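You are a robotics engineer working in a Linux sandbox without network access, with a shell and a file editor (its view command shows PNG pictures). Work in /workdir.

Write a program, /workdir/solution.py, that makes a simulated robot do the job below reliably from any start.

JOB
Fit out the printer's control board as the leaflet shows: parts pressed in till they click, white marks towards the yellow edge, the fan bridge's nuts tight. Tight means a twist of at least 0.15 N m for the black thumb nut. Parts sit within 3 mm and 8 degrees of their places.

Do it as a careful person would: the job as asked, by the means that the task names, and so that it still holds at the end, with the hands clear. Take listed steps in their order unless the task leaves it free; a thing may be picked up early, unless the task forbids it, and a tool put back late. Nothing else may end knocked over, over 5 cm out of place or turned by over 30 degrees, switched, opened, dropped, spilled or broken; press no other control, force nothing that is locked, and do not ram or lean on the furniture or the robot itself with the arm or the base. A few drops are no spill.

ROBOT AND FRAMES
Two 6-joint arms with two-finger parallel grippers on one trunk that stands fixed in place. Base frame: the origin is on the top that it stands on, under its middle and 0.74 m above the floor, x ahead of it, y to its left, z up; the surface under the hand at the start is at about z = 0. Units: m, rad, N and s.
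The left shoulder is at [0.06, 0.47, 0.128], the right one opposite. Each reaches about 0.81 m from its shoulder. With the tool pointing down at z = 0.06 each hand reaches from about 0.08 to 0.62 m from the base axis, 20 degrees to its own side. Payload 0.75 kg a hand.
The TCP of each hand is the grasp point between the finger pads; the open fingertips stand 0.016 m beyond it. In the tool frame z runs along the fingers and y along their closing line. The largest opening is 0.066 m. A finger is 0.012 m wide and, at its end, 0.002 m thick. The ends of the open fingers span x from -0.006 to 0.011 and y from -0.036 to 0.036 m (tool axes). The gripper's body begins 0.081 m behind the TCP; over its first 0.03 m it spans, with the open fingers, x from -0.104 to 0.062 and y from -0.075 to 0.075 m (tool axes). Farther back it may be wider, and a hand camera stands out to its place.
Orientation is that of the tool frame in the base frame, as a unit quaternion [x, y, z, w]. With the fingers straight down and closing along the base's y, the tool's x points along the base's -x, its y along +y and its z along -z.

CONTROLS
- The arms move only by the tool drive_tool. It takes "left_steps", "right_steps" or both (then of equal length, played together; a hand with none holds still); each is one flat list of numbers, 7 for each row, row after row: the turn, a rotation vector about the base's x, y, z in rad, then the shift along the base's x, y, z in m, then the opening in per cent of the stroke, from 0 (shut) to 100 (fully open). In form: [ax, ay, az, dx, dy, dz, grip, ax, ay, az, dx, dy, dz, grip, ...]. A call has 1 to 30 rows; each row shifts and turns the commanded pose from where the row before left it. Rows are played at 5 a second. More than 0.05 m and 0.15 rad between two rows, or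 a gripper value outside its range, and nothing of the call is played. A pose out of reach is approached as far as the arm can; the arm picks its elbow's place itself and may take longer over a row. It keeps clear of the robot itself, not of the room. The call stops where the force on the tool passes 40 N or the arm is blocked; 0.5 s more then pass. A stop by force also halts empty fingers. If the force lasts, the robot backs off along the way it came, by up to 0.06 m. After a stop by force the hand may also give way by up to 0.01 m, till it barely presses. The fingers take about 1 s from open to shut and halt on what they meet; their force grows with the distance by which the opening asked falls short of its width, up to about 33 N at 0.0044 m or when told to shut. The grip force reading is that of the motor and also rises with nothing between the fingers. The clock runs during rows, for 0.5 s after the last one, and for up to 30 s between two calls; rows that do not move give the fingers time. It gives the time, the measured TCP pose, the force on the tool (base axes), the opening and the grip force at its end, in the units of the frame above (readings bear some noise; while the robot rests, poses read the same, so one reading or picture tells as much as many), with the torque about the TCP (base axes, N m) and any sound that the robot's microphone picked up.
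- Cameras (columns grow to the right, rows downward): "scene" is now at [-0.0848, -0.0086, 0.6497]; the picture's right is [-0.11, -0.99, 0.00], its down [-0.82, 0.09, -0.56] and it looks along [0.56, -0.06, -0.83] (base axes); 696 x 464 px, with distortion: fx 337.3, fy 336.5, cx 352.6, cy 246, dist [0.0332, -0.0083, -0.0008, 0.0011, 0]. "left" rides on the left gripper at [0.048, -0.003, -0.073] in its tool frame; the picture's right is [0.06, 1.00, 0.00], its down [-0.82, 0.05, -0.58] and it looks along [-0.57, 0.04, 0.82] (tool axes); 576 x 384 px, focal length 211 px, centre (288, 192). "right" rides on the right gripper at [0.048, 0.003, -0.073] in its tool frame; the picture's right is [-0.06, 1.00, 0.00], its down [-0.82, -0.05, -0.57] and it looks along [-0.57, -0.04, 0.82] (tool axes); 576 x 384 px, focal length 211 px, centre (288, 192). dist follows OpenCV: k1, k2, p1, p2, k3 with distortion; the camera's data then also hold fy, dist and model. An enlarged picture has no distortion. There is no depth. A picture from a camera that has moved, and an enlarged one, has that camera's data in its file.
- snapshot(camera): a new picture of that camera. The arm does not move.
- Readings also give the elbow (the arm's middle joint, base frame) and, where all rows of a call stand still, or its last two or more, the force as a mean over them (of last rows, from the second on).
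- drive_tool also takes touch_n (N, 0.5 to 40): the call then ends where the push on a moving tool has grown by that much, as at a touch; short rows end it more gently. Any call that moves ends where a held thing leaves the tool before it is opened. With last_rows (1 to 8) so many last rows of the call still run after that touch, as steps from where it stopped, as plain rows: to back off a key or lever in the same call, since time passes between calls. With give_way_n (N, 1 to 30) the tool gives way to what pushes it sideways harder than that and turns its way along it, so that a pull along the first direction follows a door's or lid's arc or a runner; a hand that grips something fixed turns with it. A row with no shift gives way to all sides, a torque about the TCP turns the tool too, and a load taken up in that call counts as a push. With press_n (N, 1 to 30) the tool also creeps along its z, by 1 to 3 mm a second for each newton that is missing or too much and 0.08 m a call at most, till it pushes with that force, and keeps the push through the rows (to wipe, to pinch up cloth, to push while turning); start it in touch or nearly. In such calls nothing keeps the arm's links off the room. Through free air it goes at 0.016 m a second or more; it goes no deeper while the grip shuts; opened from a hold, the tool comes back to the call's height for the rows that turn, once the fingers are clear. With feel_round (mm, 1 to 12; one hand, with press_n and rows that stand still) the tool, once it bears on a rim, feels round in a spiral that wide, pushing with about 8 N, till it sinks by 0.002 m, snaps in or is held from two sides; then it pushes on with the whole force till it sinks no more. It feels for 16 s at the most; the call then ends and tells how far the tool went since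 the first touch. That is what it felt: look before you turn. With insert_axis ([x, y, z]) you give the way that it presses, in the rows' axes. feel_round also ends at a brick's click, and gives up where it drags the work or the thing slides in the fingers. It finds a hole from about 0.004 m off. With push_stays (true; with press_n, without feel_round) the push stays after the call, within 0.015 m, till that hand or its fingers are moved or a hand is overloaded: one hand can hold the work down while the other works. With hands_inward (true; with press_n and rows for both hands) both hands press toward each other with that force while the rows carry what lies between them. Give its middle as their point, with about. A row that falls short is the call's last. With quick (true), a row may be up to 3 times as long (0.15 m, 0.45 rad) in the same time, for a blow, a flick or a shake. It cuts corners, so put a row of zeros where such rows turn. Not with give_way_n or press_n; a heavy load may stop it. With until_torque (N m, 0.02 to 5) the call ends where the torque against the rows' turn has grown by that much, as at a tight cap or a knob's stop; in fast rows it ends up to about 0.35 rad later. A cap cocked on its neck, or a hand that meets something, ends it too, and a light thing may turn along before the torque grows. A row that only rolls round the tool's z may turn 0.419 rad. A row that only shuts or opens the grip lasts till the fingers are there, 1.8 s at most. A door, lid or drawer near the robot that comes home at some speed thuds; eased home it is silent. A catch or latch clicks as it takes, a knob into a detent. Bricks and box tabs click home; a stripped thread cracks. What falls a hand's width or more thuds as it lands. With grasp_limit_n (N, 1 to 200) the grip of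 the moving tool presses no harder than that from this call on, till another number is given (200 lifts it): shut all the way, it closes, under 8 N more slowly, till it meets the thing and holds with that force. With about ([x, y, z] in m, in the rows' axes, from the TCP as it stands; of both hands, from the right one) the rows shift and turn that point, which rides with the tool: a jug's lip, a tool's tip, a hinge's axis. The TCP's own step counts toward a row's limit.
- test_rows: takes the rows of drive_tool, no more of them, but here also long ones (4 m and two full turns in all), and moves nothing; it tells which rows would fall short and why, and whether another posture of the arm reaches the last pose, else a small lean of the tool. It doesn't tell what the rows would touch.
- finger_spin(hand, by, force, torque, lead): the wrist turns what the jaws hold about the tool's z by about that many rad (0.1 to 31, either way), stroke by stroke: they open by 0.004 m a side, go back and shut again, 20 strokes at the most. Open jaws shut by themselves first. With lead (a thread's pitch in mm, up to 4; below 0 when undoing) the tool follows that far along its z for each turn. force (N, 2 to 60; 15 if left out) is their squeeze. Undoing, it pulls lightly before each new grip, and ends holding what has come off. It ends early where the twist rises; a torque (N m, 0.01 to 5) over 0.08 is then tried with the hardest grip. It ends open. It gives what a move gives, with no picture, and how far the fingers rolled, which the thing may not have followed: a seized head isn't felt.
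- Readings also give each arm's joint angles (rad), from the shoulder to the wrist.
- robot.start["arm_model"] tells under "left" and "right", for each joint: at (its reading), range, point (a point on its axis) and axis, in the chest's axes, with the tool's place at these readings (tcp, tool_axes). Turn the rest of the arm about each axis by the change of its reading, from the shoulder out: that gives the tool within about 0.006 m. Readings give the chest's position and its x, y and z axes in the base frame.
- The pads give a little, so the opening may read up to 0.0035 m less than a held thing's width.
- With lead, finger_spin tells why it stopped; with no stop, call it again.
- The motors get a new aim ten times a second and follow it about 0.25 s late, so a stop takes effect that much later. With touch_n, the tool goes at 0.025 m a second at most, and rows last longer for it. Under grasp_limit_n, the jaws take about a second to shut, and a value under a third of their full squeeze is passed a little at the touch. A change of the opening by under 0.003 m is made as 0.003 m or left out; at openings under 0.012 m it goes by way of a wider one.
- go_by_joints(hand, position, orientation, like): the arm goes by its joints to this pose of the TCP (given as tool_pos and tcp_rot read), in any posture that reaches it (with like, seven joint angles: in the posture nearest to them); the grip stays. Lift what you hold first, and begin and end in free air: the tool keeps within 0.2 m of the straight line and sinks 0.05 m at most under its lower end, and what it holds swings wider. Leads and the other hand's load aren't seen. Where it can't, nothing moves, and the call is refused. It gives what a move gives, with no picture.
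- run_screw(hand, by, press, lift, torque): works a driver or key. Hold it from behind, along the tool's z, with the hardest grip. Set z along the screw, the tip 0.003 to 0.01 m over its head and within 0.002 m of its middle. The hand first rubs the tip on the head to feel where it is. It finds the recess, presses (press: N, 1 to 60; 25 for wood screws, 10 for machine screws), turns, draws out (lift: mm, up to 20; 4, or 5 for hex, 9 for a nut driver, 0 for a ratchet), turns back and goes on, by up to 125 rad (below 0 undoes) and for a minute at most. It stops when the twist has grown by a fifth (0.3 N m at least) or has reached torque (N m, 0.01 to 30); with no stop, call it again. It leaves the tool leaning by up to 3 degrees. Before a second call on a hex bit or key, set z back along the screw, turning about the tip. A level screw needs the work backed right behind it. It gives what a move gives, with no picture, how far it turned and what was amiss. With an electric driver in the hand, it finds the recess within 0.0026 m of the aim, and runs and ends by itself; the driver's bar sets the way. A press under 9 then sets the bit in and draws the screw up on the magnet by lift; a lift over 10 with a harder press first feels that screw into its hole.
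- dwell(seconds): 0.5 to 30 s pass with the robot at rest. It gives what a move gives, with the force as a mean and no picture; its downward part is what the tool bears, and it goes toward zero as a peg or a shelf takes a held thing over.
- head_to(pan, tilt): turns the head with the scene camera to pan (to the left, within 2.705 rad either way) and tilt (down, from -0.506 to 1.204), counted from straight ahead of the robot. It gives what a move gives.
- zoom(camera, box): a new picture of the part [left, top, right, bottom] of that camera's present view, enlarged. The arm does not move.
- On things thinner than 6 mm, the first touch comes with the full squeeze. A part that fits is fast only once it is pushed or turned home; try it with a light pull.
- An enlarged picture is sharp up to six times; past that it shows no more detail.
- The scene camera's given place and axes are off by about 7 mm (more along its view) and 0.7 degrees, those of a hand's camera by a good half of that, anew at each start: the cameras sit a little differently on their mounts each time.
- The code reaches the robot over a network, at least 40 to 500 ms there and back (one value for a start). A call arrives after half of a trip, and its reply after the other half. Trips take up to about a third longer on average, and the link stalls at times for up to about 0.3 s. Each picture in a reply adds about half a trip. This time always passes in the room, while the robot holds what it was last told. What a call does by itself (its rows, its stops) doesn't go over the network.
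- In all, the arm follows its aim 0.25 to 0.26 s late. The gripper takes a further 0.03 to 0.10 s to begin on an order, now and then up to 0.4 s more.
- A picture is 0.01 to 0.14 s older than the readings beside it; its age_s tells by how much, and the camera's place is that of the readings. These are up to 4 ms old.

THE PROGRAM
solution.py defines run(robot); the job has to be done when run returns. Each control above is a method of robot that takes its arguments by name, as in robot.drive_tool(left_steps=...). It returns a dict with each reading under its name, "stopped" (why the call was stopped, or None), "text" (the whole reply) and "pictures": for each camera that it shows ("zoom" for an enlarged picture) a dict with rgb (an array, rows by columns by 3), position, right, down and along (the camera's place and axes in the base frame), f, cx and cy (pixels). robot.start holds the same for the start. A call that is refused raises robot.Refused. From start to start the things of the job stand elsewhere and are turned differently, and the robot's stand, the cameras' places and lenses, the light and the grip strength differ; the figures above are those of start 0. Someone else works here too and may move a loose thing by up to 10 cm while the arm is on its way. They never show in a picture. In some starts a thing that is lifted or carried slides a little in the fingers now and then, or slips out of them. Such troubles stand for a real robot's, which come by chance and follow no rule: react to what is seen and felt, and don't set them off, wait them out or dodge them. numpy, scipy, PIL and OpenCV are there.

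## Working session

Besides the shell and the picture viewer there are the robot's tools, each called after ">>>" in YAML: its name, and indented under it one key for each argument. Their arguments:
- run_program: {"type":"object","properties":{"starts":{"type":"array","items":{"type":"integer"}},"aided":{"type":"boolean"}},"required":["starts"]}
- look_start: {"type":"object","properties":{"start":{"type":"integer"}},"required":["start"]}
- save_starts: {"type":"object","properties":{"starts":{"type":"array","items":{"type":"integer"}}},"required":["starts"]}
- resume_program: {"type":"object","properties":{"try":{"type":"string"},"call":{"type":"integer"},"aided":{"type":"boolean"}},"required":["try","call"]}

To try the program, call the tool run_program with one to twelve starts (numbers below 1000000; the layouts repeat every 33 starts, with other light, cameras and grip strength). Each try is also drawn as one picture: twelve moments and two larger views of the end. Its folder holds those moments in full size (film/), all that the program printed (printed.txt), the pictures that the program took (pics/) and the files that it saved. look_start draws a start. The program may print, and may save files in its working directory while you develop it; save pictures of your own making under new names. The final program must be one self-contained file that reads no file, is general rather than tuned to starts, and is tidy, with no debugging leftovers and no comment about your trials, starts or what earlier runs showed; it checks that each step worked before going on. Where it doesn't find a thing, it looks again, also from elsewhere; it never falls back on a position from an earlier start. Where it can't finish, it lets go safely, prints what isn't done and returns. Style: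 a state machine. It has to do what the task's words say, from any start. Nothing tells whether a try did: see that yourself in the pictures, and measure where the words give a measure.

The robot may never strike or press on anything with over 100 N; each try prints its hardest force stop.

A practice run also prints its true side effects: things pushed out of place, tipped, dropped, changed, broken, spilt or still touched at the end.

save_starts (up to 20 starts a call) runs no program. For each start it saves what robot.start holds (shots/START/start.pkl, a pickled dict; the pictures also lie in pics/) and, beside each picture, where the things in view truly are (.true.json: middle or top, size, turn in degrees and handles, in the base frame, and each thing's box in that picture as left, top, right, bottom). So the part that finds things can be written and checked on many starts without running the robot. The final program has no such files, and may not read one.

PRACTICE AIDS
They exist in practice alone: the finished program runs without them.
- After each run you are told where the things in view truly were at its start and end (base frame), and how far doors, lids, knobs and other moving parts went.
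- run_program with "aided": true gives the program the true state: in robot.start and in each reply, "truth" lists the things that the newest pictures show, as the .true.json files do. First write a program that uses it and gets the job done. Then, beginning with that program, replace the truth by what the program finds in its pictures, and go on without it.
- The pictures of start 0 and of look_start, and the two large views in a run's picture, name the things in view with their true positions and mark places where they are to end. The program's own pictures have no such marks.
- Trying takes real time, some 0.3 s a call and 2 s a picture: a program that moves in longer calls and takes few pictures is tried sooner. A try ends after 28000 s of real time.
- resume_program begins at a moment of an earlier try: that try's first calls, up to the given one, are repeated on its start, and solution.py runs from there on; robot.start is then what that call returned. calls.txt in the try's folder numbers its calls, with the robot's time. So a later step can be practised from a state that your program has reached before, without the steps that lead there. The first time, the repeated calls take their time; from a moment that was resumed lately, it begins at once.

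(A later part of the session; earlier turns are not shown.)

View /workdir/v/a.png

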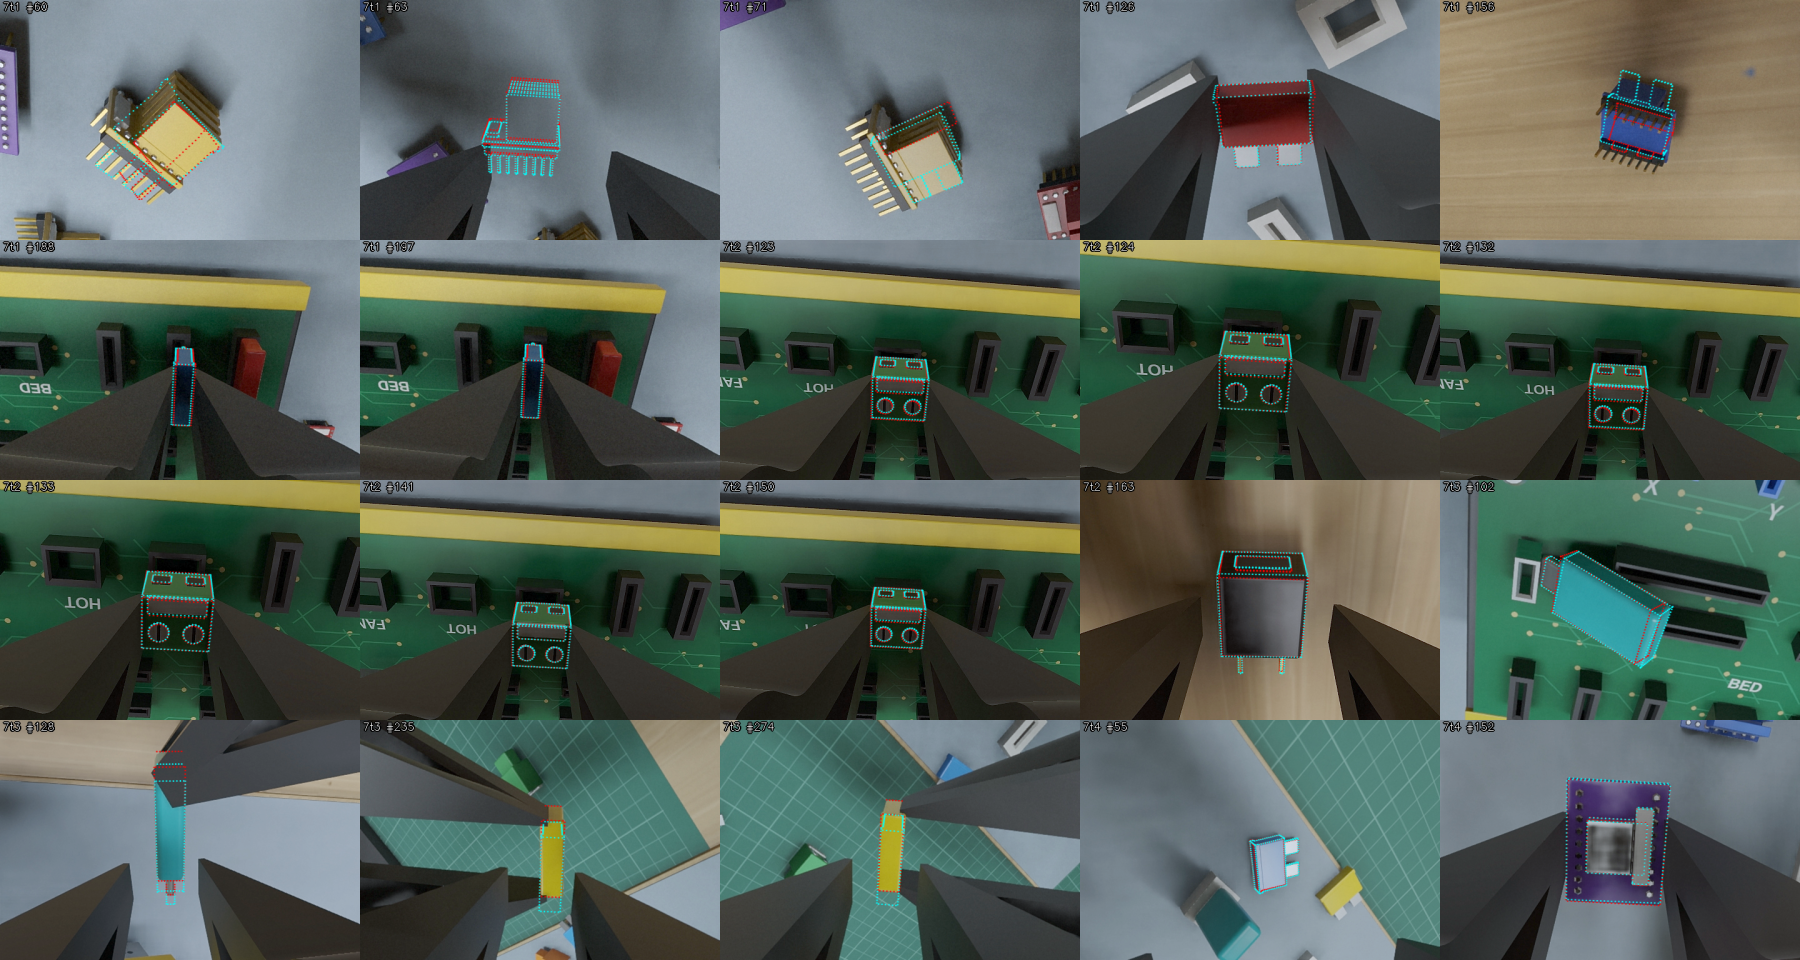

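```bash
cd /workdir && wc -l src/*.py dev/*.py && cat src/90_job.py
```

```text
   115 src/10_geometry.py
   145 src/20_shapes.py
   413 src/30_vision.py
   200 src/35_things.py
    79 src/40_kinematics.py
   194 src/50_rig.py
    73 src/55_calibration.py
   126 src/60_room.py
    74 src/65_spots.py
   265 src/70_survey.py
   189 src/75_finder.py
   324 src/80_planner.py
   408 src/90_job.py
    31 dev/basic.py
     4 dev/build.py
    36 dev/cal1.py
     6 dev/cl.py
   134 dev/core0.py
   137 dev/debug.py
     4 dev/ed.py
    51 dev/fit3.py
    40 dev/fitboard.py
    11 dev/fitboard2.py
    19 dev/fitboard3.py
     9 dev/fitboard4.py
    24 dev/fitfinger.py
    23 dev/fitparts.py
    19 dev/fitparts2.py
    78 dev/h3.py
    63 dev/lib.py
   123 dev/models.py
    13 dev/mont.py
    18 dev/regress.py
    11 dev/stat.py
    22 dev/x1.py
    25 dev/x2.py
    87 dev/x3.py
    18 dev/x4.py
    14 dev/x5.py
     5 dev/x6.py
     5 dev/x7.py
  3635 total
# ---------------------------------------------------------------------------------------------
# The job
# ---------------------------------------------------------------------------------------------

class Job:
    """The state machine. Each state is a method that does one step, checks it, and returns the next state."""
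    MOST_FAILURES = 14  # for one part

    def __init__(self, robot):
        self.bench = Bench(robot)
        self.rig, self.room, self.finder = self.bench.rig, self.bench.room, Finder(self.bench)
        self.todo = list(PLAN)
        self.planner = None     # for the part in hand
        self.part = None
        self.last_seen = None   # where that part was, if it has been lost
        self.arm = None         # the arm that last held it
        self.grasp = None       # with which the other hand is to take it over
        self.seat = None        # its pose in the board's frame when it is fitted
        self.board_in_doubt = False
        self.failures = self.passes = self.presses = self.clicks = 0

    def run(self, state):
        while state is not None:
            try:
                state = state()
            except Trouble as trouble:
                print(f"{state.__name__}: {trouble}")
                self.failures += 1
                state = self.recover if self.failures < self.MOST_FAILURES else self.give_up

    # ----- getting ready

    def prepare(self):
        bench = self.bench
        for arm in self.rig.arms:
            self.rig.follow(arm, arm.line(forward(arm.name, arm.home), 35), 1)
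        bench.find_board()
        for arm in self.rig.arms:
            bench.calibrate(arm)
        self.finder.survey()
        return self.locate_bridge

    def locate_bridge(self):
        """The bridge lies among the small parts, so the hands have to know where."""
        self.finder.find(BRIDGE)
        return self.begin_part

    def begin_part(self):
        if not self.todo:
            return self.finish
        self.planner = Planner(self.bench, *self.todo[0])
        self.part = self.last_seen = self.seat = None
        self.failures = 0
        return self.find

    def end_part(self):
        self.bench.parts.remove(self.part)
        self.bench.fitted.append((self.part.kind, self.seat))
        self.todo.pop(0)
        return self.begin_part

    # ----- getting a part into the right hand, the right way round

    def find(self):
        self.part = self.finder.find(self.planner.kind, self.last_seen)
        return self.pick

    def lose(self, why):
        """Forgets the part, but not where it was."""
        part, self.part = self.part, None
        self.last_seen = np.r_[part.middle[:2], BOARD_HEIGHT + 10 if over_board(self.bench.board, part.middle) else 10]
        self.bench.parts.remove(part)
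        if part.holder is not None:
            part.holder.load = None
        raise Trouble(f"the {part.kind.name} {why}")

    def take(self, arm, grasp, back):
        """Closes a hand on the part, after a look from `back` mm short of it."""
        rig, bench, part = self.rig, self.bench, self.part
        loose, goal = part.holder is None, part.pose @ grasp.closing
        arm.grip, away = min(FULL_OPENING, grasp.width + 2 * SPARE), -goal[:3, 2]
        self.room.approach(arm, goal @ shift(-back * Z), *([30 * Z + 15 * away] * loose), 35 * away)
        expected = part.pose
        if not loose:
            bench.compare_hands(part, arm)
        if not bench.watch(arm, part, 0.04, 2.5):
            rig.withdraw(arm, 40 * away)
            if loose:
                self.lose("is not where it was")
            raise Trouble(f"the other hand does not see the {part.kind.name}")
        if loose:
            bench.ground(part)
        moved = gap(expected, part.pose, part.kind.shape.middle)
        if norm(moved[3:]) > (10 if loose else 7) or norm(moved[:3]) > (12 if loose else 7) * DEG:
            rig.withdraw(arm, 40 * away)
            raise Trouble(f"the {part.kind.name} is not as it was")
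        rig.settle(arm, part.pose @ grasp.closing @ shift(-(back - 2) * Z), 1.2, 3.0, 2)
        rig.move(arm, part.pose @ grasp.closing, 5)
        rig.settle(arm, part.pose @ grasp.closing, 0.9, 0.8, 3)
        floor = hand_clearance(arm.tool[None], np.array([grasp.width]), SPARE, bench.floors())[0] if loose else np.inf
        if floor < 2.5 and carry(part.pose, part.kind.body.hull)[:, 2].max() - carry(arm.tool, TIP)[2] < 7:
            rig.move(arm, shift(-(max(0, floor) + 1) * Z) @ arm.tool)
        error = gap(part.pose @ grasp.closing, arm.tool, TIP)[3:] @ goal[:3, :3]
        rig.set_grip(arm, 0)
        if not -4.5 < arm.opening - grasp.width < 2.5 or arm.opening < 1:
            rig.set_grip(arm, grasp.width + 2 * SPARE + 3)
            rig.withdraw(arm, 45 * away)
            if loose:
                self.lose("was missed")
            raise Trouble(f"the other hand missed the {part.kind.name}")
        if not loose:
            part.holder.load = None
        part.pinch(arm, shift(-error * (1, 0, 1)) @ inverse(grasp.tool))

    def pick(self):
        part, self.passes, self.seat = self.part, 0, None
        try:
            arm, grasp = self.planner.first_grasp(part)
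        except Trouble:
            self.lose("cannot be taken as it seems to lie")
        self.bench.make_way(arm)
        self.take(arm, grasp, 17)
        self.rig.withdraw(arm, 40 * Z, 8)
        return self.inspect

    def inspect(self):
        """Sees how the part sits in the hand, and decides how to go on."""
        part = self.part
        self.measure_hold(0.07, 1.5)
        _, hold, self.grasp = self.planner.onward(part.holder, self.planner.hold(part))
        if hold is None or self.grasp is not None and self.passes >= 4:
            return self.put_down
        if self.grasp is not None:
            return self.hand_over
        self.seat, self.clicks, self.presses = self.planner.best_seat(part), self.rig.clicks, 0
        return {BRIDGE: self.lay_bridge, NUT: self.start_nut}.get(part.kind, self.insert)

    def measure_hold(self, angle, distance, picture=None):
        part, arm = self.part, self.part.holder
        if arm.opening < 1:
            self.lose("has slipped out")
        if self.bench.watch(arm, part, angle, distance, picture) or self.bench.watch(arm, part, 0.2, 4.0):
            return
        if part.kind is not BRIDGE:
            picture = arm.close_up(around(carry(arm.tool, TIP), part.kind.shape.radius + 15))
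            near, _ = patch_near(picture, part.kind.colour, carry(inverse(arm.mount), TIP), 30)
            fit = locate(picture, part.kind, near, self.bench.covers(arm, part))
            if fit.good:
                anew = sighted(part.kind, arm, fit)
                part.pose, part.covariance, part.sure = anew.pose, anew.covariance, 0.0
                return
        raise Trouble(f"the {part.kind.name} is not to be made out in the hand")

    def hand_over(self):
        part, grasp, giver = self.part, self.grasp, self.part.holder
        taker = self.rig.other(giver)
        self.passes += 1
        self.bench.make_way(giver)
        self.room.travel(giver, self.planner.meeting(part, grasp))
        self.take(taker, grasp, 20)
        self.rig.set_grip(giver, giver.opening + 1.2 + 2 * SPARE)
        self.rig.withdraw(giver, -60 * giver.tool[:3, 2], 8)
        return self.inspect

    def let_go(self, spare):
        part, arm = self.part, self.part.holder
        self.rig.relax(arm)
        part.place, part.holder, arm.load, self.arm = part.pose, None, None, arm
        part.loosen(1.5 * DEG, 0.7)
        self.rig.set_grip(arm, arm.opening + 1.2 + 2 * spare)
        self.rig.withdraw(arm, -22 * arm.tool[:3, 2], 5)

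    def set_down(self):
        arm = self.part.holder
        self.bench.make_way(arm)
        goal = self.planner.resting_place(self.part)
        self.room.approach(arm, shift(6 * Z) @ goal, 40 * Z)
        self.rig.settle(arm, goal, 3, 1, 2)
        self.let_go(SPARE)
        self.rig.withdraw(arm, 30 * Z)

    def put_down(self):
        """Sets the part down in the open, to take it anew."""
        self.set_down()
        self.lose("had to be set down")

    # ----- pressing a part in

    def see_socket(self, arm, picture, hidden):
        """The seat's pose in the base frame, as this picture shows it."""
        bench, pivot = self.bench, self.seat[:3, 3]
        matcher, expected = Matcher(picture, BOARD, None, hidden), inverse(arm.pose) @ bench.board
        for slack in (1.0, 4.0):
            fit = matcher.track(expected, 1.5 * bench.calibration.spread(arm, pivot) + doubt(0.004 * slack, slack), pivot, 3, 0.5)
            if fit.edges > 0.35:
                return arm.pose @ fit.pose @ self.seat
        self.board_in_doubt = True
        raise Trouble("the socket is not to be made out")

    def socket_picture(self, arm):
        return arm.close_up(np.vstack([around(carry(self.bench.board, self.seat[:3, 3]), 32), carry(self.part.pose, self.part.kind.shape.hull)]))

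    def sight(self):
        """Sees the held part and its socket in one picture. Returns the seat's pose in the base frame."""
        arm = self.part.holder
        picture = self.socket_picture(arm)
        self.measure_hold(0.03, 0.7, picture)
        return self.see_socket(arm, picture, self.bench.covers(arm))

    def offset(self, socket):
        """The held part's turn from its seat, and where the end of its stem is from the socket's mouth."""
        end = (0, 0, -self.part.kind.stem)
        T = inverse(socket) @ self.part.pose
        return turn_vector(T[:3, :3]), carry(T, end)

    def hover(self, socket, height):
        """The tool's pose that holds the end of the part's stem so high over the socket's mouth."""
        return socket @ shift((self.part.kind.stem + height) * Z) @ inverse(self.part.place)

    def insert(self):
        rig, part, arm = self.rig, self.part, self.part.holder
        self.bench.make_way(arm)
        self.room.approach(arm, self.hover(self.bench.board @ self.seat, 7), 45 * Z, 25 * Z)
        for _ in range(6):
            socket = self.sight()
            end = carry(part.place, (0, 0, -part.kind.stem))
            rig.settle(arm, self.hover(socket, 2.5), 0.55, 1.5, 6, [end])
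            rig.move(arm, self.hover(socket, -1.5), 2)
            rig.push(arm, carry(arm.tool, end), [-4 * socket[:3, 2]] * 3)
            socket = self.sight()
            if self.push_in(socket):
                return self.release
            _, at = self.offset(socket)
            if at[2] > -1.8:  # it stands on the socket's rim, which tells how far from the camera it is
                ray = unit(part.middle - arm.pose[:3, 3])
                part.pose = shift(ray * np.clip((at[2] + 0.4) / -(ray @ socket[:3, 2]), -2, 3)) @ part.pose
            rig.relax(arm)
            rig.withdraw(arm, (5 - min(0, at[2])) * Z, 3)
        raise Trouble(f"the {part.kind.name} does not go in")

    def push_in(self, socket):
        """Pushes harder and harder, as long as the part goes straight in. Says whether it is in."""
        rig, part, arm = self.rig, self.part, self.part.holder
        (turned, first), bias = self.offset(socket), np.zeros(3)
        if norm(first[:2]) + 10 * abs(turned[2]) > (2.6 if first[2] < -1.8 else 1.4):
            return rig.clicks > self.clicks
        for force in (9, 14, 18, 22, 25):
            sway = np.r_[-socket[:3, :3] @ (turned + bias), 0, 0, 0]
            stopped = rig.push(arm, carry(part.pose, (0, 0, 0)), [-force * socket[:3, 2]] * 3, [sway] * 3)["stopped"]
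            turned, at = self.offset(socket)
            bias += 0.7 * (turned - np.clip(turned, -1 * DEG, 1 * DEG))
            if rig.clicks > self.clicks:
                return True
            if stopped or norm((at - first)[:2]) > 2.5 or at[2] > max(-1.8, first[2] - 0.6):
                return False
        return at[2] < -2.5

    def release(self):
        self.let_go(RELEASE)
        return self.check

    def misfit(self):
        """Looks at the part that has been let go. Returns its turn and shift from its seat."""
        bench, part, arm = self.bench, self.part, self.arm
        picture = self.socket_picture(arm)
        if not bench.watch(arm, part, 0.04, 1.5, picture):
            self.rig.withdraw(arm, 40 * Z)
            self.lose("is not at its place")
        socket = self.see_socket(arm, picture, bench.covers(arm) + in_view(arm, [(part.kind.body, part.pose)]))
        return min((gap(np.eye(4), inverse(socket) @ part.pose @ S) for S in part.kind.symmetry), key=lambda error: norm(error[:3]))

    def check(self):
        """Looks whether the part sits home; it is pressed on till it has clicked and stands straight."""
        error, clicked = self.misfit(), self.rig.clicks > self.clicks
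        if norm(error[3:5]) > 2.7 or norm(error[:3]) > 14 * DEG or self.presses == 2 and not clicked and error[5] > 2:
            self.rig.withdraw(self.arm, 40 * Z)
            raise Trouble(f"the {self.part.kind.name} sits askew")
        if self.presses == 2 or clicked and (norm(error[:3]) < 4.5 * DEG or self.presses):
            self.rig.withdraw(self.arm, 30 * Z)
            return self.end_part
        return self.press

    def press(self):
        """Presses the part home with the shut fingertips."""
        rig, part, arm = self.rig, self.part, self.arm
        top, down, clicks = carry(part.pose, part.kind.top), -self.bench.board[:3, 2], rig.clicks
        self.presses += 1
        rig.set_grip(arm, 0)
        over = shift(top - carry(arm.tool, TIP)) @ arm.tool
        rig.move(arm, shift(4 * Z) @ over, 6)
        rig.settle(arm, shift(3 * Z) @ over, 0.8, 1.5, 3)
        rig.move(arm, shift(-1 * Z) @ over, 2)
        for force in (10, 17, 23, 28)[:2 if clicks > self.clicks else None]:
            sway = np.r_[gap(arm.tool, over)[:3], 0, 0, 0]
            if rig.push(arm, carry(arm.tool, TIP), [force * down] * 4, [sway] * 4)["stopped"] or rig.clicks > clicks:
                break
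        rig.relax(arm)
        rig.withdraw(arm, 20 * Z, 6)
        rig.set_grip(arm, 30)
        part.loosen(2 * DEG, 2)
        return self.check

    # ----- the bridge and its nuts

    def lay_bridge(self):
        rig, part, arm = self.rig, self.part, self.part.holder
        self.bench.make_way(arm)
        self.room.approach(arm, self.hover(self.bench.board @ self.seat, STUD + 8), 45 * Z, 25 * Z)
        for _ in range(8):
            socket = self.sight()
            holes, down = carry(part.place, [(0, y, 0) for _, y, _ in POSTS]), -socket[:3, 2]
            rig.settle(arm, self.hover(socket, STUD + 3), 0.6, 1.5, 8, holes)
            rig.move(arm, self.hover(socket, STUD - 2), 2)
            for _ in range(5):
                height = self.offset(socket)[1][2]
                rig.push(arm, part.middle, [4 * down] * 3, [np.r_[gap(part.pose, socket)[:3], 0, 0, 0]] * 3)
                if self.offset(socket)[1][2] > height - 0.6:
                    break
            socket = self.sight()
            if self.offset(socket)[1][2] < 2.5:
                self.let_go(RELEASE + 1)
                rig.withdraw(arm, 25 * Z)
                return self.check_bridge
            rig.relax(arm)
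            rig.withdraw(arm, (STUD + 5 - self.offset(socket)[1][2]) * Z, 3)
        raise Trouble("the fan bridge does not go over its studs")

    def check_bridge(self):
        error = self.misfit()
        if norm(error[3:]) > 3 or norm(error[:3]) > 2 * DEG:
            raise Trouble("the fan bridge sits askew")
        return self.end_part

    def start_nut(self):
        rig, part, arm = self.rig, self.part, self.part.holder
        self.bench.make_way(arm)
        self.room.approach(arm, self.hover(self.bench.board @ self.seat, 8 + 7), 45 * Z, 25 * Z)
        for _ in range(6):
            socket = self.sight()
            rig.settle(arm, self.hover(socket, 8 + 2.5), 0.55, 1.5, 6, [part.place[:3, 3]])
            rig.move(arm, self.hover(socket, 8 - 1.5), 2)
            rig.push(arm, part.pose[:3, 3], [-4 * socket[:3, 2]] * 3)
            socket = self.sight()
            if norm(self.offset(socket)[1][:2]) < 1.3:
                return self.tighten
            rig.relax(arm)
            rig.withdraw(arm, 6 * Z, 3)
        raise Trouble("the nut does not find its stud")

    def tighten(self):
        rig, part, arm = self.rig, self.part, self.part.holder
        for by in (6, 25, 31):
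            reply = rig.call("finger_spin", hand=arm.name, by=by, force=20, torque=0.3, lead=1)
            say(reply["text"], arm.tool[:3, 3], arm.joints)
            self.misfit_of = None
        arm.aim, arm.grip = arm.motors.copy(), arm.opening
        part.place, part.holder, arm.load, self.arm = self.bench.board @ self.seat, None, None, arm
        rig.withdraw(arm, 22 * Z, 5)
        self.misfit()
        return self.end_part

    # ----- when things go wrong

    def recover(self):
        if self.bench.leaflet is None:
            return self.prepare
        if self.planner is None:
            return self.locate_bridge
        self.planner.whim, self.planner.targets = 0.1 * self.failures, {}
        for arm in self.rig.arms:
            self.rig.relax(arm)
        part = self.part
        if part is None:
            return self.find
        part.loosen(3 * DEG, 2)
        if part.holder is None:
            return self.pick
        if self.seat is not None and self.rig.clicks > self.clicks:
            return self.release
        taker = self.rig.other(part.holder)
        if norm(taker.tool[:3, 3] - part.middle) < 80:
            self.rig.set_grip(taker, max(taker.grip, taker.opening + 2 * SPARE))
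            self.rig.withdraw(taker, -50 * taker.tool[:3, 2])
        elif over_board(self.bench.board, part.middle):
            self.rig.withdraw(part.holder, 25 * Z)
        if self.board_in_doubt:
            self.board_in_doubt = False
            self.bench.follow_board()
        return self.put_down if self.failures % 4 == 0 and part.holder.opening > 1 else self.inspect

    def give_up(self):
        """Lets go of everything, and says what is left."""
        print("Not done:", ", ".join(kind.name for kind, _ in self.todo))
        with contextlib.suppress(Trouble):
            if self.part is not None and self.part.holder is not None:
                self.set_down()
        return self.finish

    def finish(self):
        for arm in self.rig.arms:
            with contextlib.suppress(Trouble):
                self.bench.park(arm)
        return None


def run(robot):
    job = Job(robot)
    job.run(job.prepare)
```

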